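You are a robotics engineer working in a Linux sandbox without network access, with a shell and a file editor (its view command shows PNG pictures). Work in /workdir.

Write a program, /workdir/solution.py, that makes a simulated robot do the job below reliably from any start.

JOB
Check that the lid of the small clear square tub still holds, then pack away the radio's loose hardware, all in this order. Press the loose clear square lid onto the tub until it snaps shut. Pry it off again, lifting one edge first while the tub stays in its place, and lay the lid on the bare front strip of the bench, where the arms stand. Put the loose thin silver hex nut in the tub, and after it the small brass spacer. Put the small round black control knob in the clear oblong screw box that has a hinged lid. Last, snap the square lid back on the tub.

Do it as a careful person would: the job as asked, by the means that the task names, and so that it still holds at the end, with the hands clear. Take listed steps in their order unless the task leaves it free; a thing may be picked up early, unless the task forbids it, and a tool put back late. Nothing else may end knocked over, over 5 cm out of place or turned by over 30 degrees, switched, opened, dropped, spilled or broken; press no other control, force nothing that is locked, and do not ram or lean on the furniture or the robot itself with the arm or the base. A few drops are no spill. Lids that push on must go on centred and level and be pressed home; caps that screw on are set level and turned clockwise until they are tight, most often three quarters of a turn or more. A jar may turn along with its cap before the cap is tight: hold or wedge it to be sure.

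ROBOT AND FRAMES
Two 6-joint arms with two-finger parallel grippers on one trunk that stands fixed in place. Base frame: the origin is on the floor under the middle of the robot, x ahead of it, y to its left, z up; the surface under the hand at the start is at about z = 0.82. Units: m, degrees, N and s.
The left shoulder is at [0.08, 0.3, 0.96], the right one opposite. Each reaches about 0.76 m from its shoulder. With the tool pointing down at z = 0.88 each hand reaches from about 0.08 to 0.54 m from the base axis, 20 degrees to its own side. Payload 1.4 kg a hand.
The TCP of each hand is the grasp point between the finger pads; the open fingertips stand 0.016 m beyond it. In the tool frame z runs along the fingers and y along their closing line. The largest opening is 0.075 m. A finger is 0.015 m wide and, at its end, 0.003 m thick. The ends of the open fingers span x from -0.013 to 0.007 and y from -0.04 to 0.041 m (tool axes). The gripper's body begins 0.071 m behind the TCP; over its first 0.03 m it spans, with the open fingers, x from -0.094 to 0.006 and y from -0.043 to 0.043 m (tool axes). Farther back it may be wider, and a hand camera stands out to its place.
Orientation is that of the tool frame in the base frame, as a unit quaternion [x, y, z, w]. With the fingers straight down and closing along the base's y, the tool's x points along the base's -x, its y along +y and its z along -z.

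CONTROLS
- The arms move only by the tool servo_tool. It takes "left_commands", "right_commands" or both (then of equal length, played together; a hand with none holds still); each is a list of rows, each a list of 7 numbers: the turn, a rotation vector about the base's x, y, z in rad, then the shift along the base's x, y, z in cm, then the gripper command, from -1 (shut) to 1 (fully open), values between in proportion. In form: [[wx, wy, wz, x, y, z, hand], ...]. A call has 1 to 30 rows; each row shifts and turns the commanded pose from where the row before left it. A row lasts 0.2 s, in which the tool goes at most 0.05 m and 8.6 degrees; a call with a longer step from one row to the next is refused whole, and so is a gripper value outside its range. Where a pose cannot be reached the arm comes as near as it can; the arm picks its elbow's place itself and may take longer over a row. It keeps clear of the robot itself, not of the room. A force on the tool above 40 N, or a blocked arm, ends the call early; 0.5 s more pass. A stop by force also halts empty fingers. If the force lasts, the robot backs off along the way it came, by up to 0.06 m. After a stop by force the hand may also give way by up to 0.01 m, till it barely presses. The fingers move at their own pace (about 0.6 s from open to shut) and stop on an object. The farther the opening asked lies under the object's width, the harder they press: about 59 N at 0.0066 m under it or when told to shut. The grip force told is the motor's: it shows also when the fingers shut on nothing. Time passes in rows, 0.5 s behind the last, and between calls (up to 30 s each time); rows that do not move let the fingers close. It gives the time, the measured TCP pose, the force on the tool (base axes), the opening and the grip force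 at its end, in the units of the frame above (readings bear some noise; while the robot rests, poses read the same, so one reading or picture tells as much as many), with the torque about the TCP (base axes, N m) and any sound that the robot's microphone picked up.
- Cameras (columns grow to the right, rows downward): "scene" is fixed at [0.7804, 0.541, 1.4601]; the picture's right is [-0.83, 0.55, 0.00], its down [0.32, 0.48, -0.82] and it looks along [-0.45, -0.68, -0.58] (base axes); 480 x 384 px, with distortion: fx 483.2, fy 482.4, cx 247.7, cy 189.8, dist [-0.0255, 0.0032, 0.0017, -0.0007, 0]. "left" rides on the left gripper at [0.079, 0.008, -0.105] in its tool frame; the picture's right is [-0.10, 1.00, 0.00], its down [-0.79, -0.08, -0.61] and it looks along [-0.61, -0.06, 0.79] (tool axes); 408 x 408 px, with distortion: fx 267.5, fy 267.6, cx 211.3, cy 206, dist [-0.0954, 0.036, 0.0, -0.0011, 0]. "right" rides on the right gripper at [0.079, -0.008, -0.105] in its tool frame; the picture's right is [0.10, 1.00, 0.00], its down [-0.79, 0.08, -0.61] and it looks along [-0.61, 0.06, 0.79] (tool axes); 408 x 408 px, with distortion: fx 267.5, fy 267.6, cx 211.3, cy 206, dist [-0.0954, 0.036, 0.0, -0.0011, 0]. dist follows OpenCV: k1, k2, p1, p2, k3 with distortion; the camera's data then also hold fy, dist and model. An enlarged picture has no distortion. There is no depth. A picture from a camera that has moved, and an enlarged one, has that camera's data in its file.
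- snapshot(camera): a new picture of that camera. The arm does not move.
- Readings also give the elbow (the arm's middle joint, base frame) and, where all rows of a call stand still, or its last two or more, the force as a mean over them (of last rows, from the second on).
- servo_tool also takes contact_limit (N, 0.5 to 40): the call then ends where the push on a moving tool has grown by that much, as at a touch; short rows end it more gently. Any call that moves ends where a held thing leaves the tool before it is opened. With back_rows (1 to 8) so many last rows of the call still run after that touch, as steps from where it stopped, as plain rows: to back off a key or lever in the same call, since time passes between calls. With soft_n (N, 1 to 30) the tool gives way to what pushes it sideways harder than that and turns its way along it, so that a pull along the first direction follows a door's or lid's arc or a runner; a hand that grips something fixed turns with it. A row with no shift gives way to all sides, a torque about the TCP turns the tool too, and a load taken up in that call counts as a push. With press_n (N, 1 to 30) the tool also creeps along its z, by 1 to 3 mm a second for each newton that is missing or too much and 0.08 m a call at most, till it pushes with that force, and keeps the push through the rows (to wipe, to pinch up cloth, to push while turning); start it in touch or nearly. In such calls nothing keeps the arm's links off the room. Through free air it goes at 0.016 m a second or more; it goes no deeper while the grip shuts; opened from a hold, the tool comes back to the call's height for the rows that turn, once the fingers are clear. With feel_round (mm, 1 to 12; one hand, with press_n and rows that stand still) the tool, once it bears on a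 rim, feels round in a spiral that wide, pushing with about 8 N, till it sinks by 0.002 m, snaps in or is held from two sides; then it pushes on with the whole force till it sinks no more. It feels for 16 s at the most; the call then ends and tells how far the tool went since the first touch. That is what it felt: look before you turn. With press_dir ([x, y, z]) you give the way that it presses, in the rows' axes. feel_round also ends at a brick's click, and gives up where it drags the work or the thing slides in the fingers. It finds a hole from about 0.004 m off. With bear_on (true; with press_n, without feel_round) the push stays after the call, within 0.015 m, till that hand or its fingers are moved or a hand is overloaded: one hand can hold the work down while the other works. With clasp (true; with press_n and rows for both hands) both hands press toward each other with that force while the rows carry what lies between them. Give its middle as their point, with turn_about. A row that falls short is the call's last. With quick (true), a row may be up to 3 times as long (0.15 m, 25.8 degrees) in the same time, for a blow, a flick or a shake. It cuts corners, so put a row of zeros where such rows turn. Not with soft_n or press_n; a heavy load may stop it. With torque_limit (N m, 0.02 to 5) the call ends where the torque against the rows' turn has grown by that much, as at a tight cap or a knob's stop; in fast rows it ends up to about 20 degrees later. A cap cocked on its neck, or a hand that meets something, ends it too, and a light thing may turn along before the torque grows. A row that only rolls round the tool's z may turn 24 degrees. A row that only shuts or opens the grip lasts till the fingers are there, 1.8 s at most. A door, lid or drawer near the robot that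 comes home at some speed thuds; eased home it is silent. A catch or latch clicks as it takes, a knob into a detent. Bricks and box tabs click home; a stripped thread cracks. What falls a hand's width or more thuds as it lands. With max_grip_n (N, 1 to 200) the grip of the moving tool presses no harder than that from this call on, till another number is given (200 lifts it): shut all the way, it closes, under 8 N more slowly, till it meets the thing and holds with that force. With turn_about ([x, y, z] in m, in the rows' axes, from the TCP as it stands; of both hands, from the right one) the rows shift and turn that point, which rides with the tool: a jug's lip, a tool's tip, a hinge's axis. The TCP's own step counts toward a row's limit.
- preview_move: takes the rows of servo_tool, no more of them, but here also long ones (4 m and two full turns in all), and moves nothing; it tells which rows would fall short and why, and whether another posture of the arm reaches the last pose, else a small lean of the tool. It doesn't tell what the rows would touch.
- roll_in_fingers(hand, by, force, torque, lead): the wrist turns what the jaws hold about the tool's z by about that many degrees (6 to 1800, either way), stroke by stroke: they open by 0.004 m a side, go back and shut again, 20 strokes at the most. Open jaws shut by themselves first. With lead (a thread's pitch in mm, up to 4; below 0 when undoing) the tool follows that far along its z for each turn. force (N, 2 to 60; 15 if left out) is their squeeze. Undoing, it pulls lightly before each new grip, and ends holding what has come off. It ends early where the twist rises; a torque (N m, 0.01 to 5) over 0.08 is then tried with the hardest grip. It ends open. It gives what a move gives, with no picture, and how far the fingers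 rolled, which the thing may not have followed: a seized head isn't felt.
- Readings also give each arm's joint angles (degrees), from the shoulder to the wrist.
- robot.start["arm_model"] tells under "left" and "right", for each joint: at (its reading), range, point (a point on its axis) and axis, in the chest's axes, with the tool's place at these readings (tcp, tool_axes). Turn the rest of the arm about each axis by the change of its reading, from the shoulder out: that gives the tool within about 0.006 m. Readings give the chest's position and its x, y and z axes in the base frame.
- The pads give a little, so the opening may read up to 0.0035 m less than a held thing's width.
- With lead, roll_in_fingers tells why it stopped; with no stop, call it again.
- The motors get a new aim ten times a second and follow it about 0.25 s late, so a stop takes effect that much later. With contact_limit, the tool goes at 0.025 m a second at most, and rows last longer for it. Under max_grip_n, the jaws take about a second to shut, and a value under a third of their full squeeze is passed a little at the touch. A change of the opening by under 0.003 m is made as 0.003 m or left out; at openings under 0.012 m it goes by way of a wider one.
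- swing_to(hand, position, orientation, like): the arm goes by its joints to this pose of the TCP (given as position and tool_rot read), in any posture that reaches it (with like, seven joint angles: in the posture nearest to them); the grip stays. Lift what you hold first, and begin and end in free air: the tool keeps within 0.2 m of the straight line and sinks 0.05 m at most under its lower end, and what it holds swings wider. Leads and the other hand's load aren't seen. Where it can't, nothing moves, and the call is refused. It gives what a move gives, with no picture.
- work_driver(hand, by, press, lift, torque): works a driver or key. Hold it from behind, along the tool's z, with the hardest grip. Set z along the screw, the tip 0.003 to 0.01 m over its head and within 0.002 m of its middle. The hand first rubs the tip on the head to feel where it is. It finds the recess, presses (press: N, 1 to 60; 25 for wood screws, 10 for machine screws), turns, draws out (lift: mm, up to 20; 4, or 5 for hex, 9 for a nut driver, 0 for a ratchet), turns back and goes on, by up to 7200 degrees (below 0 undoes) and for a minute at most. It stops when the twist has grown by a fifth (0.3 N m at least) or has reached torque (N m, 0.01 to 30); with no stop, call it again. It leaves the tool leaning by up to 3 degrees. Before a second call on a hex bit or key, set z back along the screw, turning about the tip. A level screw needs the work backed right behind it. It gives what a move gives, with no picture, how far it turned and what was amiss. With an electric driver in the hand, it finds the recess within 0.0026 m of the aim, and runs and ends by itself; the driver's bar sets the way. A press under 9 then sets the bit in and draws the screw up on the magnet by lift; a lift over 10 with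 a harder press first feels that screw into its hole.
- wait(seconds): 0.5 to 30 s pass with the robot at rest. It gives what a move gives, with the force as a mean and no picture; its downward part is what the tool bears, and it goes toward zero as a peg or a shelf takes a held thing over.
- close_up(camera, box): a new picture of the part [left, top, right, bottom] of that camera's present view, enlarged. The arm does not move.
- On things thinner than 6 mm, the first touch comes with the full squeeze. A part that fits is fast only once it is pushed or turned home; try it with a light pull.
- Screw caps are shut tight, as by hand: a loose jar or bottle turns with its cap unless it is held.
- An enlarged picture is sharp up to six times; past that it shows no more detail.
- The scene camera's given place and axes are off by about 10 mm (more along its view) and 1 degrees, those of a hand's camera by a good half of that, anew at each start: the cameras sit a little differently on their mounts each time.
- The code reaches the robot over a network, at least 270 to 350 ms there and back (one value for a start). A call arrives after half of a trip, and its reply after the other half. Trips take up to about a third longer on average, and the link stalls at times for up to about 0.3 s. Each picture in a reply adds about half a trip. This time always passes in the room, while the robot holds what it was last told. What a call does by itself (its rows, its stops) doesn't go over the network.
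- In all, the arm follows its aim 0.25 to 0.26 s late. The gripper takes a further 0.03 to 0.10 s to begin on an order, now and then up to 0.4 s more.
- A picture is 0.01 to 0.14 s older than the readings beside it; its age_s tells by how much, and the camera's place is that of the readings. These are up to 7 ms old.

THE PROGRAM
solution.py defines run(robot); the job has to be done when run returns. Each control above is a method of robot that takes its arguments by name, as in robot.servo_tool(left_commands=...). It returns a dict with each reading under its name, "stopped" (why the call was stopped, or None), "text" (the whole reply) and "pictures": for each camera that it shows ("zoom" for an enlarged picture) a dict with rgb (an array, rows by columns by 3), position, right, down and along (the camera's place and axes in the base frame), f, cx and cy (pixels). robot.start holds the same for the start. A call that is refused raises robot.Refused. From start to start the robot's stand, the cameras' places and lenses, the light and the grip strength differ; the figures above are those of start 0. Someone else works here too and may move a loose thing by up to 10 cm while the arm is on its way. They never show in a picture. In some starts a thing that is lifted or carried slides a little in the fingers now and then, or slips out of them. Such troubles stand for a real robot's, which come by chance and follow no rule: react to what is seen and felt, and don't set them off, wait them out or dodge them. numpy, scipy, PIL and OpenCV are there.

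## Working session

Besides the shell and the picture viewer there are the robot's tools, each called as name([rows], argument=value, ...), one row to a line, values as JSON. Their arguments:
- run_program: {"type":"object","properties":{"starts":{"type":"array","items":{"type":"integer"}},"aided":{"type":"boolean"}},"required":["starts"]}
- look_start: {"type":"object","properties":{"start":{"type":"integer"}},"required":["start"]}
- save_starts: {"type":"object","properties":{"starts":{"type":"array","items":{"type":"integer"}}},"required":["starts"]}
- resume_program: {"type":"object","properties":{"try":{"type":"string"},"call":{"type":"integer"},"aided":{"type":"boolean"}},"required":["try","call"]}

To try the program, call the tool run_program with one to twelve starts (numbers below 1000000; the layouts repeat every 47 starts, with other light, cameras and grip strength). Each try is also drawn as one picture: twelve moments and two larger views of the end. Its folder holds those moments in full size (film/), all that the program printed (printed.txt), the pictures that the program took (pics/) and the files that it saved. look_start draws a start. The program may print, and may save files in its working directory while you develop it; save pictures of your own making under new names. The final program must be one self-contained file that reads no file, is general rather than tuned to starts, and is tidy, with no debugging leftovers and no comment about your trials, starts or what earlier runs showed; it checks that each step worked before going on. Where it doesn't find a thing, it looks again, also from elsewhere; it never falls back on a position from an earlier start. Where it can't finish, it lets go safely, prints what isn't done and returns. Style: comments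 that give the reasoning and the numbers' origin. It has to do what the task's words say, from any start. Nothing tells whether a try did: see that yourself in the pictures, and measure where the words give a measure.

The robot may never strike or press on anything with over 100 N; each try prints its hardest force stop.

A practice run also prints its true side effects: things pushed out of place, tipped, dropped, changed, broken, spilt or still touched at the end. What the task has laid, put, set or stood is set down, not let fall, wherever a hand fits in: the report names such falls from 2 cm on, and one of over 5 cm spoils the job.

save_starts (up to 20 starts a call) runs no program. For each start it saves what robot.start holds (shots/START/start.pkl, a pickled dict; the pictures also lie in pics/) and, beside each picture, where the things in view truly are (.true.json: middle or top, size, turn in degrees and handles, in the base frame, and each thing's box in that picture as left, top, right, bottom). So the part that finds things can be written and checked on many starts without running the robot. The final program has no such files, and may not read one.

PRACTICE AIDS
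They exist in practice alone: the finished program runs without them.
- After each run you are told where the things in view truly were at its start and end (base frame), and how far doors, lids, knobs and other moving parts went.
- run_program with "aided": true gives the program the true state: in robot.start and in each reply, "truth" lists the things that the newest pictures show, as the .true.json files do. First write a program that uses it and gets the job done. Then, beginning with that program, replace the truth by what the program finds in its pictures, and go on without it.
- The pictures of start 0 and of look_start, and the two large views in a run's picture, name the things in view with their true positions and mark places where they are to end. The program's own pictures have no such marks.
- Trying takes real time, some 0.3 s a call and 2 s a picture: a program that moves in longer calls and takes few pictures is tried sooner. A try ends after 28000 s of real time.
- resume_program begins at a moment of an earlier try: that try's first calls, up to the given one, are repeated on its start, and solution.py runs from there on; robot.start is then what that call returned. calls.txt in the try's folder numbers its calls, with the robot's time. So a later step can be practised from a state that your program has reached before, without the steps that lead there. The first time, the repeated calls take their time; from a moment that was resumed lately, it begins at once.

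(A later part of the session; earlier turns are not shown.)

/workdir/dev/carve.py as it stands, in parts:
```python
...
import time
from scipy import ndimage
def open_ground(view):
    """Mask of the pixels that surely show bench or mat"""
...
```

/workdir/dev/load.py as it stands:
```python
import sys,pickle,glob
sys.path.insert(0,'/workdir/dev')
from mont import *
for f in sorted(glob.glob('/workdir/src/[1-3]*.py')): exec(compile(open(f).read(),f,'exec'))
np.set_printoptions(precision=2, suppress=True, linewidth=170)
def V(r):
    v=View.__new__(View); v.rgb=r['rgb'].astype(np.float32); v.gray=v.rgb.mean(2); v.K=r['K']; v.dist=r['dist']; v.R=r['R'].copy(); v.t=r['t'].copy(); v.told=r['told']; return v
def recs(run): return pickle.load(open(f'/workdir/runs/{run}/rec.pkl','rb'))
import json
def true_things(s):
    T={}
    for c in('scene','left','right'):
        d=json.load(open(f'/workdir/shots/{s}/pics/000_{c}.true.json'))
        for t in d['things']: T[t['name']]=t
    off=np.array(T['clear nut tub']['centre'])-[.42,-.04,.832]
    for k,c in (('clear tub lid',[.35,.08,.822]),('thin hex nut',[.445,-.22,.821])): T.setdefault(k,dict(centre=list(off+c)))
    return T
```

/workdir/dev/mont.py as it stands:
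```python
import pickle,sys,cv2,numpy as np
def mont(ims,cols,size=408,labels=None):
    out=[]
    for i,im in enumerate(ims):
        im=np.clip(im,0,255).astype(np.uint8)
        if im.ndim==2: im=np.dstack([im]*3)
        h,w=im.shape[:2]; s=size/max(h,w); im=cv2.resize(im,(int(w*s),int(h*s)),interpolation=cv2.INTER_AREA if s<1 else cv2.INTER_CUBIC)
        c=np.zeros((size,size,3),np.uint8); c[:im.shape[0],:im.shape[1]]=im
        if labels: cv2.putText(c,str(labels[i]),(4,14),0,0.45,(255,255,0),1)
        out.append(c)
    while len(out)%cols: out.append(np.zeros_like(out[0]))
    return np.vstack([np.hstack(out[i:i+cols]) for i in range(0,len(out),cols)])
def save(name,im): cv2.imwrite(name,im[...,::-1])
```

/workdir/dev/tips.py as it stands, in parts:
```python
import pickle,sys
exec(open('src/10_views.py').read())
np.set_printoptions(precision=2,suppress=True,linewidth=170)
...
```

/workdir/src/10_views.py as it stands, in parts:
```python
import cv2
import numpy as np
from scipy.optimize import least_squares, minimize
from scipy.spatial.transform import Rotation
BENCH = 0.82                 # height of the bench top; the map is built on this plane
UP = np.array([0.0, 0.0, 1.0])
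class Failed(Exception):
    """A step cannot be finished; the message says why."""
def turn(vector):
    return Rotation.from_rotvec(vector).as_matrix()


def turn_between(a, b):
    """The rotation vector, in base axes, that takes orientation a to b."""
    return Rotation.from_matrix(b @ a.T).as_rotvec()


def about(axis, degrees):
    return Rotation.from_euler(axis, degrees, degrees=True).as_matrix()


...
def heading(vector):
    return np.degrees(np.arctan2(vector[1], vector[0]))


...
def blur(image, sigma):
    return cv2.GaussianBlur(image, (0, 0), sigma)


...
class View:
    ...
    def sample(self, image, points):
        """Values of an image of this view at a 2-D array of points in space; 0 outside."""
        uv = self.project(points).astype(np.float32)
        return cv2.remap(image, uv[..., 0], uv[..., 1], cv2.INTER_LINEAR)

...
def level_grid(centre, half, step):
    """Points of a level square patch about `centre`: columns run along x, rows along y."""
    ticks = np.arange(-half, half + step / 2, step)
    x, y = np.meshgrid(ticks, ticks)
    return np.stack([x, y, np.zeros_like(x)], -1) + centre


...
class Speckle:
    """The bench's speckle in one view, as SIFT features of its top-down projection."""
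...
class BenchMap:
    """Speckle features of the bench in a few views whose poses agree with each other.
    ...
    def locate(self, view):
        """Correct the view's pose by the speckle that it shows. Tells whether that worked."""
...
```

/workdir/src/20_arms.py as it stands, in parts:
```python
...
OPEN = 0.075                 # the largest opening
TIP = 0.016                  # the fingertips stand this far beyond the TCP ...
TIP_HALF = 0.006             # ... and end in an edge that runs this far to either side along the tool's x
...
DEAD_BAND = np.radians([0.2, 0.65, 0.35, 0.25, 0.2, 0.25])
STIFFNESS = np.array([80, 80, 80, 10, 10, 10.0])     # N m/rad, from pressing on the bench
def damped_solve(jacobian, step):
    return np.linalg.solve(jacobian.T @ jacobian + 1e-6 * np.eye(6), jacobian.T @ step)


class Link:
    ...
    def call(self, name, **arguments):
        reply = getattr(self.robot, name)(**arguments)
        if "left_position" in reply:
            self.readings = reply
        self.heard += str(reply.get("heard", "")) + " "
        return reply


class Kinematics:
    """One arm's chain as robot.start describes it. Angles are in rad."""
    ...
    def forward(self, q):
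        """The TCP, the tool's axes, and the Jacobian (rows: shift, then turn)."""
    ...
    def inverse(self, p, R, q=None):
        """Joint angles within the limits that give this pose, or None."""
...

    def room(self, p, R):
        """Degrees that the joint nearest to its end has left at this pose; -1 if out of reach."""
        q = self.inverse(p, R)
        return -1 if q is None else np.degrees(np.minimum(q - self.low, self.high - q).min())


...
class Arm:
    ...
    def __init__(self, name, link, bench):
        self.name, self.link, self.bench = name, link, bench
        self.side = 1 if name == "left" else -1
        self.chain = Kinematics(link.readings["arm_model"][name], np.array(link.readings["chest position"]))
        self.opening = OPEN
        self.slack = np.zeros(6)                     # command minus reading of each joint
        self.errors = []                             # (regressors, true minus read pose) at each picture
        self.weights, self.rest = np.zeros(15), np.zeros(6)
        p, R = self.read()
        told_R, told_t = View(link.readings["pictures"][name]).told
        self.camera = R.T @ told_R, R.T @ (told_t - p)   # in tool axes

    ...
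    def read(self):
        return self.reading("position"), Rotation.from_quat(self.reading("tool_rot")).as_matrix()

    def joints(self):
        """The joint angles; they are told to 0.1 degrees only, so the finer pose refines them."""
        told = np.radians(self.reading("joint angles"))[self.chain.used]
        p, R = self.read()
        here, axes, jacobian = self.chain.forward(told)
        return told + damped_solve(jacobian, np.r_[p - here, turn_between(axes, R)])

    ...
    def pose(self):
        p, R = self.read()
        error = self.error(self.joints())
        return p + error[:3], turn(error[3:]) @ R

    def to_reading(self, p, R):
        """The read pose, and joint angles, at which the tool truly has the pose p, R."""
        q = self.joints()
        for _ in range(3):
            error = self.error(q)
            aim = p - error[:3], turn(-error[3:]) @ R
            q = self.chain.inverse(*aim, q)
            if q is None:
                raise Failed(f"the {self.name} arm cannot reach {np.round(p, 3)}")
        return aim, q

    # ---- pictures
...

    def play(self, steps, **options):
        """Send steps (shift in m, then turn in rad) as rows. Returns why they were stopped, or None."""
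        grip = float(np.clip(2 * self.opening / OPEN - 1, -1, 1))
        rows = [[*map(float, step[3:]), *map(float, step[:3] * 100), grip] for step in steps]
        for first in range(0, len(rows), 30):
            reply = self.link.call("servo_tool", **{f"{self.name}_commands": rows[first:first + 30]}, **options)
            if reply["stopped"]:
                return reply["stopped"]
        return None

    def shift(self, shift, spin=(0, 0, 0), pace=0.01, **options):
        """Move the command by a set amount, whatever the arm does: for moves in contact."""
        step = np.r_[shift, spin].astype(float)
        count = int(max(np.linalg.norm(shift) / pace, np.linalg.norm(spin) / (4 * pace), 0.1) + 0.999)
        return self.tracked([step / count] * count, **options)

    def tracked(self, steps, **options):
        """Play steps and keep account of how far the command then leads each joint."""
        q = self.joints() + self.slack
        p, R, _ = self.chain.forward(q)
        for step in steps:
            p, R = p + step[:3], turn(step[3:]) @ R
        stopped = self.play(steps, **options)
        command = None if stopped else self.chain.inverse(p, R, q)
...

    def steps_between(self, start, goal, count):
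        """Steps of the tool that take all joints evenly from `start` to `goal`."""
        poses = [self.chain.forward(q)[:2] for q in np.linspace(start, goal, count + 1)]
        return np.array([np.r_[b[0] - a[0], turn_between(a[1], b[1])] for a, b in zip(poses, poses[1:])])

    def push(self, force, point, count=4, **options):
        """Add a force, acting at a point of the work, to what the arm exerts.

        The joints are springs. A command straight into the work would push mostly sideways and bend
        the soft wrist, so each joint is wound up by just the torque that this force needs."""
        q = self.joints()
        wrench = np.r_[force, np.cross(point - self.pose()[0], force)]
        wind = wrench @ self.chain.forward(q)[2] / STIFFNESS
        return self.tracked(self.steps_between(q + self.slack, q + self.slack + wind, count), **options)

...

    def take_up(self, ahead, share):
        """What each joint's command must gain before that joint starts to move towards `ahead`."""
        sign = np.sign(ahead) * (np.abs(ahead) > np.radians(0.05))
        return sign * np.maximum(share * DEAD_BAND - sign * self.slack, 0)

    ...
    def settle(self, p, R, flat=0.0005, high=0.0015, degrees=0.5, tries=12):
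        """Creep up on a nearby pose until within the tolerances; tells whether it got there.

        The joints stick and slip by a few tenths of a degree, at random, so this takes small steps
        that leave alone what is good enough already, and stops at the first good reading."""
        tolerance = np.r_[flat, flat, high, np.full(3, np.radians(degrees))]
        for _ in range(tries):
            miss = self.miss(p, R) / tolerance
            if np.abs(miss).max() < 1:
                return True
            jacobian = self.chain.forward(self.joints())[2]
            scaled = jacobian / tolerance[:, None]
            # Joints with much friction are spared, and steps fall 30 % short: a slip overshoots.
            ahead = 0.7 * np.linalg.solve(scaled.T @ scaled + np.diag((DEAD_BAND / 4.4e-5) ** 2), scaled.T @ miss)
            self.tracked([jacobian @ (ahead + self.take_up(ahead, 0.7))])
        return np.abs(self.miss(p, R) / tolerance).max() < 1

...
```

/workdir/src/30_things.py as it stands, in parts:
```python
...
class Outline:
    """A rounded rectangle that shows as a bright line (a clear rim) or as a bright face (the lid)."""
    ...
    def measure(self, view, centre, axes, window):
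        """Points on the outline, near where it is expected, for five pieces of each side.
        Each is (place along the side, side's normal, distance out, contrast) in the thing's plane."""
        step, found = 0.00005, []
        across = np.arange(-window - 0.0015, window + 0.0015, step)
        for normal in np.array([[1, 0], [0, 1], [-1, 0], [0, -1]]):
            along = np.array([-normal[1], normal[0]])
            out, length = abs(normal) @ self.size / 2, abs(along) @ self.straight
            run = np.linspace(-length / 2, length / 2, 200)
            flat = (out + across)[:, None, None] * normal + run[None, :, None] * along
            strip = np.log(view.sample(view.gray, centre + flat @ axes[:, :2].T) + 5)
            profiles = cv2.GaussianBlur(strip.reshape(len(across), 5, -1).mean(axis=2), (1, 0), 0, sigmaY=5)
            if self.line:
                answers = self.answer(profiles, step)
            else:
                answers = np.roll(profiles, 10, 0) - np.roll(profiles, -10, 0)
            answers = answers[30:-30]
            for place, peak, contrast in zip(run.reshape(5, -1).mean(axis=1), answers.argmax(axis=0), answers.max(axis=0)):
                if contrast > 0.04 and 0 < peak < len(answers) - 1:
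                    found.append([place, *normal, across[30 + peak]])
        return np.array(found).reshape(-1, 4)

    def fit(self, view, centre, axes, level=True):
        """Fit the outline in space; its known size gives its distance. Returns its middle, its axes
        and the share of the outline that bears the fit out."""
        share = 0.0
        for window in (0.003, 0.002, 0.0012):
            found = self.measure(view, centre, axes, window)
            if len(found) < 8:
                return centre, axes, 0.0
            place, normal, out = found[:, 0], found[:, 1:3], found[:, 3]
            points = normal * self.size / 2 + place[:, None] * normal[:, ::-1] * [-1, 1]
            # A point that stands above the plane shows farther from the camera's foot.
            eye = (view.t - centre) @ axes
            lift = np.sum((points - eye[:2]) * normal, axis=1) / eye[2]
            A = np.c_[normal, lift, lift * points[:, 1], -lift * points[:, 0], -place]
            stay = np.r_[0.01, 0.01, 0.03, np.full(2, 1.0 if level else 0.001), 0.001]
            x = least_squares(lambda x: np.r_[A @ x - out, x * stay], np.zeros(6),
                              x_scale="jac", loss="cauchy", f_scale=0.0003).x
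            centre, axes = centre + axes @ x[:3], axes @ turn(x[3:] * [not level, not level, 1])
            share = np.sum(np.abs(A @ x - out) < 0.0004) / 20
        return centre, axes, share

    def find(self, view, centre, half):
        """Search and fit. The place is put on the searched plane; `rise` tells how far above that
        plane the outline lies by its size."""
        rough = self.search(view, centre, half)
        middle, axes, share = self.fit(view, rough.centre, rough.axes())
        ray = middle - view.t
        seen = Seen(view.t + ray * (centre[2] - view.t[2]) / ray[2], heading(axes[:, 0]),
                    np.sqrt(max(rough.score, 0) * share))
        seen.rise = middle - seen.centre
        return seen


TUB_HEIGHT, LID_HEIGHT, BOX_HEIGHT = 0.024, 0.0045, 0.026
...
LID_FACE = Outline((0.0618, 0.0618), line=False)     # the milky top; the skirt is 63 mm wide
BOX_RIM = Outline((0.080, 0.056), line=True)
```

```bash
cd /workdir; python3 - <<'E'
s=open('src/30_things.py').read()
s=s.replace("found.append([place, *normal, across[30 + peak]])\n        return np.array(found).reshape(-1, 4)","found.append([place, *normal, across[30 + peak], contrast])\n        return np.array(found).reshape(-1, 5)")
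s=s.replace('''Returns its middle, its axes
        and the share of the outline that bears the fit out."""
        share = 0.0
''','''Returns its middle, its axes
        and the contrasts of those of the 20 pieces that bear the fit out."""
''')
s=s.replace("return centre, axes, 0.0\n","return centre, axes, np.zeros(0)\n")
s=s.replace('''            share = np.sum(np.abs(A @ x - out) < 0.0004) / 20
        return centre, axes, share
''','''        return centre, axes, found[np.abs(A @ x - out) < 0.0004, 4]
''')
s=s.replace("middle, axes, share = self.fit","middle, axes, pieces = self.fit").replace("max(rough.score, 0) * share","max(rough.score, 0) * len(pieces) / 20")
open('src/30_things.py','w').write(s)
E
cat > dev/fit2.py <<'E'
exec(open('/workdir/dev/load.py').read())
import time
d=recs('012_start24')
for r in d['rec']:
    if r['tag'] in('held_zoom','hover_zoom','pressed_zoom'):
        v=V(r); t=r['truth']['clear tub lid']; c=np.array(t['centre'])+[0,0,.002]; t0=time.time()
        F=[LID_FACE.fit(v,c+[0,0,dz*1e-3],about('x',a),level=False) for dz in np.arange(-6,7,2) for a in range(-12,13,3)]
        F.sort(key=lambda f:-np.minimum(f[2],.3).sum()); print(r['tag'],c*1e3,time.time()-t0); last=None
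        n=0
        for m,A,p in F:
            if last is not None and np.linalg.norm(m-last)<3e-4: continue
            last=m; n+=1; print('  ',m*1e3,np.degrees(turn_between(np.eye(3),A)),len(p),np.minimum(p,.3).sum().round(2), p if n==1 else '')
            if n>3: break
E
python3 dev/fit2.py
```

```text
held_zoom [353.  80. 884.] 2.523092269897461
   [352.96  83.62 884.23] [-2.74 -0.24  0.3 ] 18 4.53 [1.03 1.01 0.25 0.22 0.28 0.29 0.31 0.32 0.33 0.3  0.28 0.78 0.5  0.23 0.22 0.17 0.1  0.1 ]
   [352.99  83.89 883.83] [-1.44 -0.    0.01] 19 4.35 
   [352.94  83.58 884.21] [-2.72 -0.27  0.39] 16 3.96 
   [352.98  84.78 883.47] [ 0.77  0.36 -0.5 ] 17 3.76 
hover_zoom [419. -38. 858.] 2.440520763397217
   [419.7  -33.6  858.63] [-1.74  0.78  0.45] 18 4.65 [1.03 1.03 0.29 0.3  0.23 0.26 0.25 0.24 0.27 0.33 0.37 0.92 0.61 0.23 0.22 0.22 0.2  0.15]
   [419.7  -36.75 858.38] [0.93 1.05 0.08] 19 4.46 
   [419.68 -28.59 859.02] [-6.21  1.97 -1.28] 17 4.4 
   [419.68 -33.11 858.41] [-0.44  1.    0.07] 19 4.31 
pressed_zoom [423. -42. 849.] 2.4152636528015137
   [422.61 -36.83 848.82] [-3.86 -1.3   1.7 ] 19 5.15 [1.07 1.01 0.25 0.31 0.3  0.31 0.32 0.32 0.31 0.49 0.6  0.91 0.56 0.28 0.24 0.21 0.21 0.17 0.18]
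   [422.61 -36.3  848.63] [-2.55 -1.11  1.34] 19 4.54 
   [422.68 -40.25 848.63] [-1.06 -0.75  0.55] 19 4.47 
   [422.62 -36.38 848.59] [-2.6  -0.97  1.25] 17 4.37 
```

```bash
cd /workdir; python3 - <<'E'
exec(open('/workdir/dev/load.py').read())
d=recs('012_start24'); ims=[]
for r in d['rec']:
    if r['tag'] in('held_zoom','hover_zoom'):
        v=V(r); c,A={'held_zoom':([352.96,80.34,883.95],[0,0,0]),'hover_zoom':([419.7,-36.8,858.35],[.92,1.07,0])}[r['tag']]
        c=np.array(c)/1e3; A=turn(np.radians(A)); g=level_grid(np.zeros(3),.045,.0001125)@A.T+c
        im=np.clip((v.sample(v.rgb,g)-70)*2,0,255).astype(np.uint8).copy()
        for k in (-30.9,30.9):
            p=int(400+k/.1125)
            for q in (0,760): cv2.line(im,(p,q),(p,q+40),(255,0,0)); cv2.line(im,(q,p),(q+40,p),(255,0,0))
        ims.append(im)
        prof=np.log(v.sample(v.gray,g)[:,300:500].mean(1)); y=(np.arange(len(prof))-400)*.1125
        print(r['tag'],'far',[(round(a,1),round(b,2)) for a,b in zip(y[80:230:6],prof[80:230:6].tolist())]); print('near',[(round(a,1),round(b,2)) for a,b in zip(y[600:790:6],prof[600:790:6].tolist())])
save('m0.png',mont(ims,2,800))
E
```

```text
held_zoom far [(np.float64(-36.0), 4.73), (np.float64(-35.3), 4.73), (np.float64(-34.6), 4.72), (np.float64(-34.0), 4.72), (np.float64(-33.3), 4.73), (np.float64(-32.6), 4.73), (np.float64(-32.0), 4.72), (np.float64(-31.3), 4.77), (np.float64(-30.6), 4.9), (np.float64(-29.9), 4.95), (np.float64(-29.2), 4.95), (np.float64(-28.6), 5.02), (np.float64(-27.9), 5.07), (np.float64(-27.2), 5.08), (np.float64(-26.6), 5.08), (np.float64(-25.9), 5.08), (np.float64(-25.2), 5.09), (np.float64(-24.5), 5.13), (np.float64(-23.8), 5.15), (np.float64(-23.2), 5.12), (np.float64(-22.5), 5.07), (np.float64(-21.8), 5.06), (np.float64(-21.2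), 5.07), (np.float64(-20.5), 5.07), (np.float64(-19.8), 5.07)]
near [(np.float64(22.5), 5.09), (np.float64(23.2), 5.09), (np.float64(23.8), 5.09), (np.float64(24.5), 5.09), (np.float64(25.2), 5.09), (np.float64(25.9), 5.09), (np.float64(26.6), 5.09), (np.float64(27.2), 5.09), (np.float64(27.9), 5.08), (np.float64(28.6), 5.08), (np.float64(29.2), 5.08), (np.float64(29.9), 5.08), (np.float64(30.6), 5.02), (np.float64(31.3), 4.9), (np.float64(32.0), 4.83), (np.float64(32.6), 4.79), (np.float64(33.3), 4.78), (np.float64(34.0), 4.83), (np.float64(34.6), 4.97), (np.float64(35.3), 4.85), (np.float64(36.0), 4.66), (np.float64(36.7), 4.64), (np.float64(37.4), 4.63), (np.float64(38.0), 4.65), (np.float64(38.7), 4.62), (np.float64(39.4), 4.6), (np.float64(40.1), 4.61), (np.float64(40.7), 4.61), (np.float64(41.4), 4.62), (np.float64(42.1), 4.61), (np.float64(42.8), 4.64), (np.float64(43.4), 4.63)]
hover_zoom far [(np.float64(-36.0), 4.67), (np.float64(-35.3), 4.68), (np.float64(-34.6), 4.7), (np.float64(-34.0), 4.69), (np.float64(-33.3), 4.68), (np.float64(-32.6), 4.67), (np.float64(-32.0), 4.67), (np.float64(-31.3), 4.73), (np.float64(-30.6), 4.9), (np.float64(-29.9), 4.97), (np.float64(-29.2), 4.99), (np.float64(-28.6), 5.05), (np.float64(-27.9), 5.1), (np.float64(-27.2), 5.11), (np.float64(-26.6), 5.1), (np.float64(-25.9), 5.1), (np.float64(-25.2), 5.12), (np.float64(-24.5), 5.16), (np.float64(-23.8), 5.17), (np.float64(-23.2), 5.14), (np.float64(-22.5), 5.1), (np.float64(-21.8), 5.09), (np.float64(-21.2), 5.09), (np.float64(-20.5), 5.08), (np.float64(-19.8), 5.09)]
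near [(np.float64(22.5), 5.11), (np.float64(23.2), 5.11), (np.float64(23.8), 5.11), (np.float64(24.5), 5.11), (np.float64(25.2), 5.11), (np.float64(25.9), 5.12), (np.float64(26.6), 5.12), (np.float64(27.2), 5.12), (np.float64(27.9), 5.12), (np.float64(28.6), 5.12), (np.float64(29.2), 5.12), (np.float64(29.9), 5.14), (np.float64(30.6), 5.08), (np.float64(31.3), 4.97), (np.float64(32.0), 4.91), (np.float64(32.6), 4.89), (np.float64(33.3), 4.86), (np.float64(34.0), 4.93), (np.float64(34.6), 5.05), (np.float64(35.3), 4.91), (np.float64(36.0), 4.77), (np.float64(36.7), 4.77), (np.float64(37.4), 4.77), (np.float64(38.0), 4.77), (np.float64(38.7), 4.77), (np.float64(39.4), 4.78), (np.float64(40.1), 4.78), (np.float64(40.7), 4.87), (np.float64(41.4), 5.11), (np.float64(42.1), 4.97), (np.float64(42.8), 4.78), (np.float64(43.4), 4.77)]
```

View /workdir/m0.png

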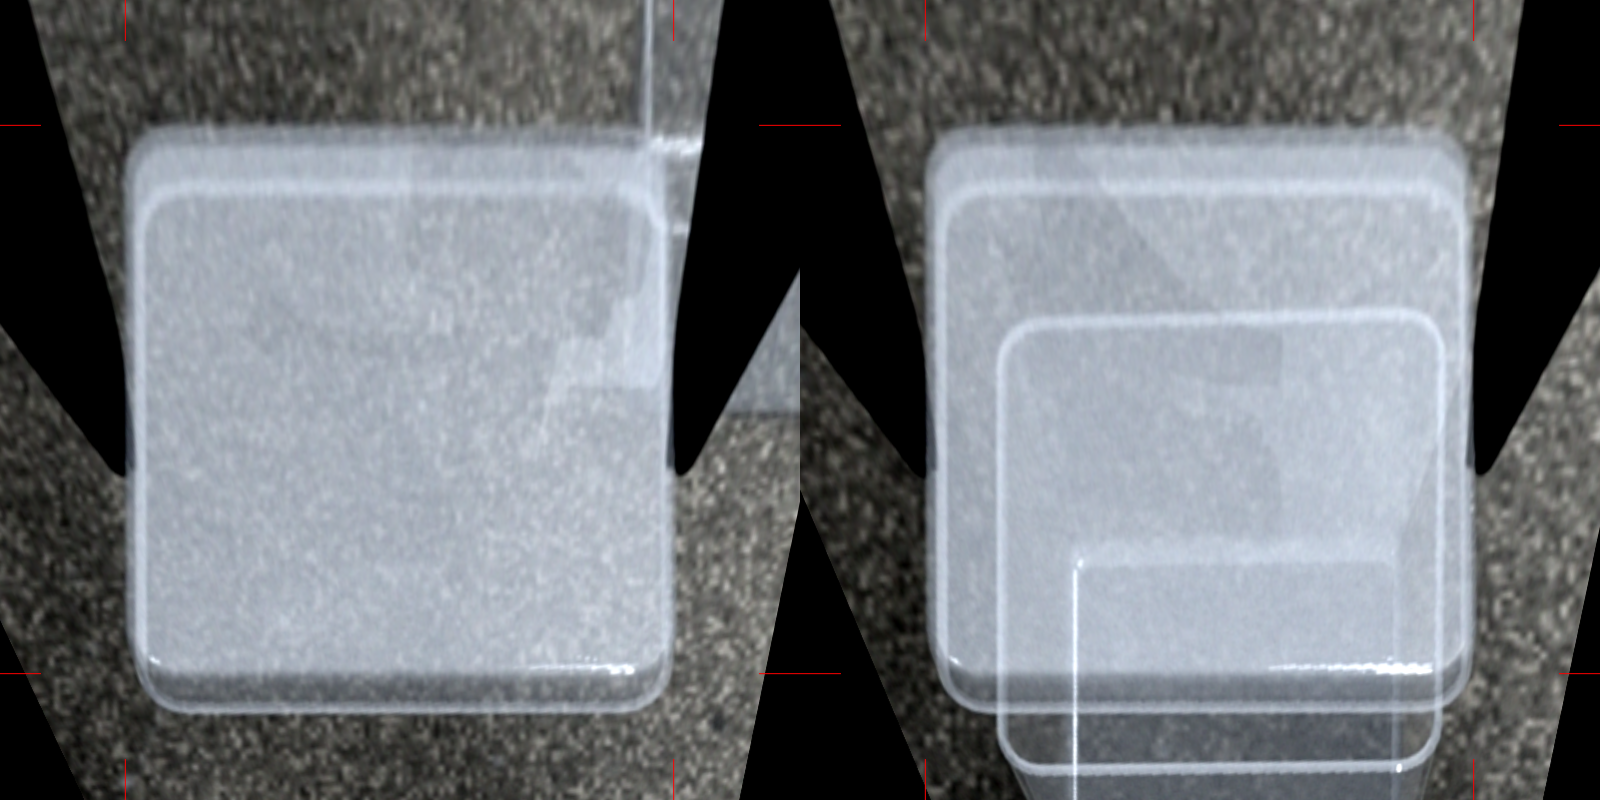

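```bash
cd /workdir; cat > dev/fit2.py <<'E'
exec(open('/workdir/dev/load.py').read())
import time
SK=Outline((.0618,.0618),True)
d=recs('012_start24')
for r in d['rec']:
    if r['tag'] in('held_zoom','hover_zoom','pressed_zoom','lid_zoom'):
        v=V(r); t=r['truth']['clear tub lid']; c=np.array(t['centre'])+[0,0,.002]; t0=time.time()
        F=[LID_FACE.fit(v,c+[0,0,dz*1e-3],about('x',a),level=False) for dz in np.arange(-6,7,2) for a in range(-12,13,3)]
        F=[(m,A,p,SK.measure(v,m-A[:,2]*.0035,A,.0008)) for m,A,p in F]
        F.sort(key=lambda f:-len(f[2])-len(f[3])); print(r['tag'],c*1e3,time.time()-t0); last=[]
        for m,A,p,l in F:
            if any(np.linalg.norm(m-o)<3e-4 for o in last): continue
            last.append(m); print('  ',m*1e3,np.degrees(turn_between(np.eye(3),A)),len(p),len(l))
            if len(last)==1:
                print('    ',l[:,3]*1e3,l[:,4])
                m2,A2,p2=SK.fit(v,m-A[:,2]*.0035,A,level=False); print('     skirt',m2*1e3,np.degrees(turn_between(np.eye(3),A2)),len(p2))
            if len(last)>2: break
E
python3 dev/fit2.py
```

```text
lid_zoom [350.  80. 824.] 2.733724594116211
   [349.69  80.63 824.51] [-0.16  0.29  0.06] 20 9
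     [-0.45 -0.5  -0.2  -0.45  0.4   0.4   0.45  0.35  0.2 ] [0.11 0.11 0.04 0.05 0.05 0.07 0.07 0.06 0.05]
     skirt [349.41  78.19 819.31] [0.29 0.18 0.41] 9
   [349.67  79.57 824.35] [ 1.27  0.39 -0.11] 15 9
   [349.68  81.05 824.31] [ 1.4   0.57 -0.15] 20 4
lid_zoom [350.  80. 824.] 2.5022754669189453
   [349.83  80.22 824.2 ] [-0.2   0.27  0.04] 20 9
     [-0.45 -0.5  -0.2  -0.45  0.4   0.45  0.45  0.35  0.1 ] [0.11 0.1  0.04 0.05 0.05 0.07 0.07 0.06 0.05]
     skirt [349.56  77.76 818.99] [0.26 0.27 0.39] 9
   [349.8   79.08 824.06] [ 1.44  0.35 -0.15] 15 9
   [349.82  80.64 824.05] [ 1.42  0.57 -0.14] 20 4
held_zoom [353.  80. 884.] 2.516192674636841
   [352.97  80.33 883.95] [-0.06 -0.03  0.01] 17 16
     [-0.6   0.2   0.15  0.2   0.2   0.2  -0.05 -0.05 -0.1   0.05  0.05 -0.35 -0.4  -0.45 -0.55 -0.5 ] [0.05 0.16 0.17 0.2  0.2  0.19 0.09 0.09 0.09 0.07 0.08 0.05 0.06 0.05 0.06 0.04]
     skirt [352.59  79.43 879.56] [-0.33  0.2  -0.17] 16
   [352.94  80.78 884.22] [ 0.01 -0.33  0.59] 16 15
   [352.97  83.45 884.1 ] [-2.81  0.03 -0.05] 18 10
hover_zoom [419. -38. 858.] 1.8699166774749756
   [419.72 -36.72 858.4 ] [0.94 1.03 0.09] 19 19
     [-0.6  -0.45 -0.35 -0.35  0.1   0.15  0.15  0.2   0.25 -0.25 -0.15 -0.15 -0.1  -0.1  -0.3  -0.3  -0.35 -0.4  -0.35] [0.05 0.04 0.04 0.05 0.17 0.18 0.17 0.17 0.17 0.11 0.1  0.1  0.08 0.07 0.07 0.06 0.06 0.07 0.06]
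     skirt [419.45 -37.47 854.11] [ 0.66  1.22 -0.21] 19
   [419.68 -36.15 858.22] [ 2.24  1.29 -0.42] 18 14
   [419.7  -33.6  858.63] [-1.74  0.78  0.45] 18 12
pressed_zoom [423. -42. 849.] 2.5952694416046143
   [422.68 -40.25 848.63] [-1.06 -0.75  0.55] 19 18
     [-0.45 -0.35 -0.35  0.3   0.25  0.25  0.15  0.1  -0.1   0.   -0.1   0.   -0.1  -0.35 -0.25 -0.3  -0.3  -0.35] [0.04 0.04 0.06 0.28 0.29 0.29 0.28 0.26 0.08 0.08 0.07 0.08 0.07 0.06 0.06 0.05 0.06 0.05]
     skirt [422.54 -40.9  844.54] [-1.29 -0.69  0.63] 18
   [422.75 -38.4  848.26] [ 2.51 -0.   -0.64] 16 18
   [422.61 -36.88 848.79] [-3.87 -1.29  1.67] 19 13
```

```bash
cd /workdir; python3 - <<'E'
s=open('src/10_views.py').read()
s=s.replace("from scipy.optimize import least_squares, minimize","from scipy import ndimage\nfrom scipy.optimize import differential_evolution, least_squares")
s=s.replace("import cv2\n","from itertools import product\n\nimport cv2\n",1)
open('src/10_views.py','w').write(s)

s=open('src/20_arms.py').read()
s=s.replace('''    def room(self, p, R):
        """Degrees that the joint nearest to its end has left at this pose; -1 if out of reach."""
        q = self.inverse(p, R)
        return -1 if q is None else np.degrees(np.minimum(q - self.low, self.high - q).min())
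''','''    def many(self, postures):
        """The TCP and the tool's axes for each row of joint angles."""
        R, t = np.eye(3), np.zeros(3)
        for axis, point, angles in zip(self.axes, self.points, (postures - self.at).T):
            step = turn(axis * angles[:, None])
            R, t = R @ step, t + (R @ (point - step @ point)[..., None])[..., 0]
        return R @ self.tcp + t, R @ self.tool
''')
s=s.replace('''        self.opening = OPEN
        self.slack''','''        self.opening, self.load = OPEN, None
        self.wound = []                              # the steps of the pushes that it now exerts
        self.slack''')
s=s.replace('''    def to_reading(self, p, R):
        """The read pose, and joint angles, at which the tool truly has the pose p, R."""
        q = self.joints()
        for _ in range(3):
            error = self.error(q)
            aim = p - error[:3], turn(-error[3:]) @ R
            q = self.chain.inverse(*aim, q)
            if q is None:
                raise Failed(f"the {self.name} arm cannot reach {np.round(p, 3)}")
        return aim, q
''','''    def pose_at(self, q):
        p, R, _ = self.chain.forward(q)
        error = self.error(q)
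        return p + error[:3], turn(error[3:]) @ R

    def posture(self, p, R):
        """The joint angles at which the tool truly has this pose, or None."""
        q = self.joints()
        for _ in range(3):
            error = self.error(q)
            q = self.chain.inverse(p - error[:3], turn(-error[3:]) @ R, q)
            if q is None:
                break
        return q

    def room(self, p, R):
        """Degrees that the joint nearest to its end has left at this pose; -1 if out of reach."""
        q = self.posture(p, R)
        return -1 if q is None else np.degrees(np.minimum(q - self.chain.low, self.chain.high - q).min())
''')
a=s.index("    def play(self"); b=s.index("    def steps_between")
s=s[:a]+'''    def play(self, steps, **options):
        """Send steps (shift in m, then turn in rad) as rows, and keep account of how far the command
        then leads each joint."""
        q = self.joints() + self.slack
        p, R, _ = self.chain.forward(q)
        for step in steps:
            p, R = p + step[:3], turn(step[3:]) @ R
        grip = float(np.clip(2 * self.opening / OPEN - 1, -1, 1))
        rows = [[*map(float, step[3:]), *map(float, step[:3] * 100), grip] for step in steps]
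        for first in range(0, len(rows), 30):
            reply = self.link.call("servo_tool", **{f"{self.name}_commands": rows[first:first + 30]}, **options)
            if reply["stopped"]:
                self.slack, self.wound = np.zeros(6), []
                raise Failed(f"the {self.name} arm was stopped: {reply['stopped']}")
        command = self.chain.inverse(p, R, q)
        self.slack = np.zeros(6) if command is None else command - self.joints()

    def swivel(self, spin, point):
        """Turn the command about a point, whatever the arm does: for a move in contact."""
        lever = self.pose()[0] - point
        self.play([np.r_[turn(spin) @ lever - lever, spin] / 2] * 2)

'''+s[b:]
a=s.index("    def push(self"); b=s.index("    def take_up")
s=s[:a]+'''    def push(self, force, point):
        """Add a force, acting at a point of the work, to what the arm exerts.

        The joints are springs. A command straight into the work would push mostly sideways and bend
        the soft wrist, so each joint is wound up by just the torque that this force needs."""
        q = self.joints()
        wind = np.r_[force, np.cross(point - self.pose()[0], force)] @ self.chain.forward(q)[2] / STIFFNESS
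        wind += np.clip(self.take_up(wind, 1.0), -np.abs(wind), np.abs(wind))
        steps = self.steps_between(q + self.slack, q + self.slack + wind, 4)
        self.wound += list(steps)
        self.play(steps)

    def unwind(self):
        """Take all pushes back."""
        steps, self.wound = self.wound, []
        if steps:
            self.play([-step for step in reversed(steps)])

    def move(self, p, R, pace=0.02, by_joints=False):
        """Go to a pose on a straight line or, for long ways, evenly in all joints.

        Friction holds each joint back by its dead band, so the command leads it by as much."""
        start, goal = self.joints(), self.posture(p, R)
        if goal is None:
            raise Failed(f"the {self.name} arm cannot reach {np.round(p, 3)}")
        (here, axes, jacobian), (aim_p, aim_R, last_jacobian) = self.chain.forward(start), self.chain.forward(goal)
        way = np.r_[aim_p - here, turn_between(axes, aim_R)]
        count = int(max(np.linalg.norm(way[:3]) / pace, np.linalg.norm(way[3:]) / (4 * pace), 1) + 0.999)
        if by_joints:
            steps, ahead = self.steps_between(start, goal, count), goal - start
        else:
            steps, ahead = np.tile(way / count, (count, 1)), damped_solve(last_jacobian, way)
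        early = min(count, 2)
        steps[:early] += jacobian @ self.take_up(ahead, 1.0) / early
        self.play(steps)
        self.slack = np.clip(self.slack, -3 * DEAD_BAND, 3 * DEAD_BAND)

'''+s[b:]
s=s.replace("self.tracked([jacobian","self.play([jacobian")
open('src/20_arms.py','w').write(s)

s=open('src/30_things.py').read()
s+='''LID_SKIRT = Outline((0.0618, 0.0618), line=True)     # the skirt's lower edge, 4 mm under the face


def fit_tilted_lid(view, centre, axes, pivot):
    """The middle and axes of the lid's face, if it is near this pose but may have slid, and tilted
    about the axis `pivot`; else None.

    Seen aslant, the lid has several parallel edges, and a fit may catch the wrong one. The right
    fit also has the skirt's line where that belongs."""
    best, most = None, 23                            # of 40 pieces; the fingers hide some
    for slide, tilt in sorted(product(range(-6, 7, 2), range(-15, 16, 3)), key=np.linalg.norm):
        middle, face, pieces = LID_FACE.fit(view, centre + UP * slide / 1e3, turn(pivot * np.radians(tilt)) @ axes,
                                            level=False)
        support = len(pieces) + len(LID_SKIRT.measure(view, middle - face[:, 2] * 0.004, face, 0.0008))
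        if support > most + 1:
            best, most = (middle, face), support
        if most >= 33:
            break
    return best
'''
open('src/30_things.py','w').write(s)
E
cat >> src/31_parts.py <<'E'


def box_distance(points, centre, half, axes):
    """How far points lie outside a box; below 0 inside."""
    out = np.abs((points - centre) @ axes) - half
    return np.linalg.norm(np.maximum(out, 0), axis=-1) + np.minimum(out.max(axis=-1), 0)


class Thing:
    """A thing of the job: its size, how it is found and gripped, and where it was last seen."""

    def __init__(self, name, size, level, finder, sure, grips=()):
        self.name, self.size = name, np.array(size)
        self.level = BENCH + level                   # the height at which the finder sees it
        self.finder, self.sure = finder, sure        # `sure` is a score that clutter does not reach
        self.grips = grips                           # (heading of the hand against its own, width)
        self.seen = None

    @property
    def foot(self):
        return np.r_[self.seen.centre[:2], BENCH]

    def spot(self, view, centre=None, half=0.13):
        """What looks most like it in a view, about `centre` or in all of it."""
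        centre = view.ground(self.level) if centre is None else centre
        return self.finder(view, np.r_[centre[:2], self.level], half)

    def accept(self, seen):
        if seen.score >= self.sure:
            self.seen = seen
        return seen.score >= self.sure

    def distance(self, points):
        return box_distance(points, self.foot + UP * self.size[2] / 2, self.size / 2, self.seen.axes())

    def holds(self, point):
        """Whether a point lies within its walls, seen from above."""
        return self.distance(np.r_[point[:2], BENCH + self.size[2] / 2]) < -0.002
E
cat > src/35_room.py <<'E'


# ------------------------------------------------------------------ room to move

def hand_points(gap):
    """Points on the gripper's surface, in tool axes, as measured in pictures of it."""
    points = []
    # A finger is a wedge that widens by 43 degrees towards -x and thickens by 18 degrees.
    for back in np.arange(0, 0.081, 0.004):
        points += product(np.linspace(-min(TIP_HALF + 0.93 * back, 0.08), TIP_HALF, 3),
                          np.outer([-1, 1], gap / 2 + np.array([0, 0.002 + 0.3 * back])).ravel(), [TIP - back])
    wide = max(0.045, gap / 2 + 0.033)               # the open fingers' carriages stand out of the body
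    points += product(np.linspace(-0.094, 0.006, 6), np.linspace(-wide, wide, 7), (-0.064, -0.087))
    points += product((0.072, 0.1), (-0.022, 0, 0.022), (-0.101, -0.129))                   # the camera
    points += [(-0.044 + 0.03 * np.cos(a), 0.03 * np.sin(a), z)                             # the wrist
               for a, z in product(np.arange(0, 6, 0.5), (-0.11, -0.15, -0.19))]
    return np.array(points)


def pinch(point, R):
    """The TCP at which the fingertips reach down to `point` and take what lies there between them.
    A leaning hand has one corner of its tips lowest, and grips near that corner."""
    lowest = min((R @ [side * TIP_HALF, 0, TIP])[2] for side in (-1, 1))
    middle = R @ [np.clip(-R[2, 0] * 0.008, -0.004, 0.004), 0, TIP]
    return point - [middle[0], middle[1], lowest]


def open_ground(view):
    """1 where a view shows bench or mat: the largest patch that is not dark, green or glaring."""
    red, green, blue = np.log(blur(view.rgb, 1) + 5).transpose(2, 0, 1)
    light, green = (red + green + blue) / 3, green - (red + blue) / 2
    light -= np.percentile(light, 70)
    ground = (light > -0.65) & (blur(light, 2) < 0.3) & (green < np.median(green) + 0.08)
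    ground = cv2.morphologyEx(ground.astype(np.uint8), cv2.MORPH_OPEN, np.ones((5, 5)))
    _, labels, stats, _ = cv2.connectedComponentsWithStats(ground, connectivity=4)
    return np.float32(labels == 1 + np.argmax(stats[1:, cv2.CC_STAT_AREA]))


class Clutter:
    """The radio and the other dark things on the bench. Space is free where any view sees through
    it to open ground; the rest counts as filled, up to the radio's height."""
    CELL, HEIGHT = 0.003, 0.048
    CORNER = np.array([0.3, -0.45, BENCH])           # the arms' own plinth lies nearer than this

    def __init__(self, views, loose):
        cells = np.stack(np.meshgrid(np.arange(200), np.arange(300), np.arange(32), indexing="ij"), -1)
        points = self.CORNER + cells * self.CELL
        filled = points[..., 2] < BENCH + self.HEIGHT + 1e-6
        for view in views:
            filled &= view.sample(open_ground(view), points.reshape(200, -1, 3)).reshape(filled.shape) < 0.5
        for thing in loose:                          # these may move, so they are kept track of apart
            filled &= thing.distance(points) > 0.012
        filled = np.logical_or.accumulate(filled[..., ::-1], axis=2)[..., ::-1]
        self.field = (ndimage.distance_transform_edt(~filled) - ndimage.distance_transform_edt(filled)) * self.CELL

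    def distance(self, points):
        cells = np.moveaxis((points - self.CORNER) / self.CELL, -1, 0)
        return ndimage.map_coordinates(self.field, cells, order=1, mode="nearest")


def plan_drop(arm, knob, box, clutter):
    """The joint angles that hold the knob (a point in tool axes) lowest over the box's floor, with
    the hand clear of all else, and the fall that is left then. None if there are none.

    The box stands at the very end of the arm's reach, behind the radio, so this is searched for
    among all postures."""
    hand, axes = hand_points(0.027), box.seen.axes()
    far = np.sign(axes[0, 1])                        # its lid stands open along the far side
    (long, wide, high), thin = box.size / 2, 0.001
    walls = [([side * long, 0, high], [thin, wide, high]) for side in (-1, 1)]
    walls += [([0, side * wide, high], [long, thin, high]) for side in (-1, 1)]
    walls += [([0, far * (wide + 0.01), 0.056], [long, 0.006, 0.03])]
    pan = np.radians(heading(box.foot - arm.chain.points[0])) * np.sign(arm.chain.axes[0, 2])
    error = arm.error(np.r_[pan, np.radians([80, 30, 15, 90, 0])])

    def judge(postures):
        p, R = arm.chain.many(postures.T)
        p, R = p + error[:3], turn(error[3:]) @ R
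        points, middle = hand @ R.transpose(0, 2, 1) + p[:, None], p + R @ knob
        inside = box.size[:2] / 2 - 0.0105 - np.abs((middle - box.foot) @ axes)[:, :2]    # wall and knob
        local = (points - box.foot) @ axes
        gaps = [box_distance(local, *wall, np.eye(3)).min(axis=1) for wall in walls]
        gaps += [clutter.distance(points).min(axis=1), points[..., 2].min(axis=1) - BENCH - 0.002]
        # With the closing line steeper than 35 degrees, the knob could stay on the lower finger.
        short = np.c_[0.004 - np.transpose(gaps), 0.006 - inside, (np.abs(R[:, 2, 1]) - 0.57) * 0.1]
        fall = middle[:, 2] - BENCH - 0.011
        # More room than the least is worth a third of its width in fall.
        spare = np.minimum(inside.min(axis=1), 0.015) + np.minimum(np.min(gaps, axis=0), 0.008)
        return np.maximum(fall, 0.006) - spare / 3, np.maximum(short, 0).sum(axis=1), fall

    # Nearer to straight than 26 degrees, the elbow no longer changes the reach.
    bounds = np.c_[np.r_[pan - 0.3, np.radians([45, 26, -40, 40])], np.r_[pan + 0.3, np.radians([105, 90, 70, 140])]]
    rolls = np.linspace(arm.chain.low[5] + 0.1, arm.chain.high[5] - 0.1, 4)
    found = [differential_evolution(lambda q: np.dot([1, 8, 0], judge(q)), [*bounds, roll], vectorized=True,
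                                    updating="deferred", popsize=10, maxiter=150, polish=False, seed=0, tol=0.002)
             for roll in zip(rolls, rolls[1:])]
    q = min(found, key=lambda result: result.fun).x
    _, short, fall = judge(q[:, None])
    p, R, _ = arm.chain.forward(q)
    return (p + error[:3], turn(error[3:]) @ R, fall[0]) if short[0] < 0.002 else None
E
cat > dev/drop.py <<'E'
exec(open('/workdir/dev/load.py').read())
import time
class FA:
    def __init__(s,n,d): s.chain=Kinematics(d['model'][n],np.array([0,0,.96])); s.error=lambda q:np.zeros(6)
ims=[]
for s,dx in ((0,0),(12,0),(16,0),(24,0),(24,.05)):
    d=recs(f'011_start{s}'); T=true_things(s); off=d['off']
    views=[V(r) for r in d['rec'] if r['tag']=='survey']
    B=BenchMap(); B.frames=[Speckle(v) for v in views]
    sb=[V(r) for r in d['rec'] if r['tag']=='scene_bench'][0]; B.locate(sb)
    sc=[V(r) for r in d['rec'] if r['tag'] in('scene','scene_radio')]
    for v in sc: v.R,v.t=sb.R,sb.t
    for v in views+sc: v.t=v.t+[dx,0,0]
    box=Thing('box',(.081,.057,.026),BOX_HEIGHT,BOX_RIM.find,.5); t0=time.time(); box.seen=box.spot(sc[1],off+[.7+dx,0,0],.12)
    print(s,'box',box.seen.score,(box.foot-off-[.723+dx,-.014,.82])*1e3,box.seen.yaw,box.seen.rise*1e3,time.time()-t0)
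    t0=time.time(); C=Clutter(views+sc,[]); print('carve',time.time()-t0); ims.append((C.field<0).sum(2)*15)
    for n in ('left','right'):
        a=FA(n,d); t0=time.time(); r=plan_drop(a,np.array([0,0,.012]),box,C)
        if r: p,R,f=r; print('  ',n,'fall %.0f'%(f*1e3),np.degrees(a.chain.inverse(p,R)).round(),'tilt %.0f slope %.0f'%(np.degrees(np.arccos(-R[2,2])),np.degrees(np.arcsin(R[2,1]))),(p+R[:,2]*.012-box.foot)@box.seen.axes()*1e3,'t %.1f'%(time.time()-t0))
        else: print('  ',n,None)
save('m0.png',mont(ims,4,400))
E
python3 dev/drop.py
```

```text
0 box 0.8400519569824648 [3.57 3.68 0.  ] 108.86964586833577 [0.09 0.55 0.56] 1.1882927417755127
carve 1.4802215099334717
   left fall 12 [28. 77. 26. 23. 82. -6.] tilt 55 slope 0 [ 9.98 -3.4  23.42] t 5.3
   right fall 12 [ 17.  72.  29.  37.  72. -41.] tilt 45 slope -15 [-17.08  -5.95  23.17] t 5.4
12 box 0.8461376474674789 [3.44 1.22 0.  ] 108.20555391780063 [-1.09  4.27  7.77] 1.2794053554534912
carve 1.534409761428833
   left fall 14 [20. 76. 27. 21. 85. -5.] tilt 55 slope 1 [12.09 -2.73 25.26] t 5.7
   right fall 28 [ 25.  79.  26.  12.  75. -45.] tilt 64 slope -33 [-10.76   2.79  38.79] t 5.7
16 box 0.8129269138578665 [6.69 2.52 0.  ] 108.19837991082606 [ 0.88 -6.4   7.57] 1.4417195320129395
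carve 1.634420394897461
   left fall 36 [ 27.  79.  26.  10.  76. -39.] tilt 66 slope 29 [16.93  3.32 46.63] t 5.7
   right fall 24 [ 22.  76.  26.  26. 105.  49.] tilt 54 slope 30 [15.39 -0.33 34.65] t 5.6
24 box 0.7413956483619589 [1.73 4.   0.  ] 108.6933224607618 [ 1.32 -3.02  3.95] 1.3161430358886719
carve 1.626047134399414
   left fall 19 [24. 77. 27. 19. 89. -0.] tilt 58 slope -0 [16.57  4.62 30.15] t 5.8
   right fall 26 [ 18.  77.  27.  20.  64. -42.] tilt 60 slope -22 [-16.62   5.02  36.78] t 5.9
24 box 0.7413956483619589 [1.73 4.   0.  ] 108.6933224607618 [ 1.32 -3.02  3.95] 1.4150867462158203
carve 1.4999072551727295
   left fall 42 [ 22.  79.  27.   6.  77. -39.] tilt 69 slope 32 [23.98 11.77 53.19] t 5.9
   right fall 47 [ 18.  80.  27.   4.  71. -43.] tilt 71 slope -34 [-23.41  11.98  57.92] t 5.8
```

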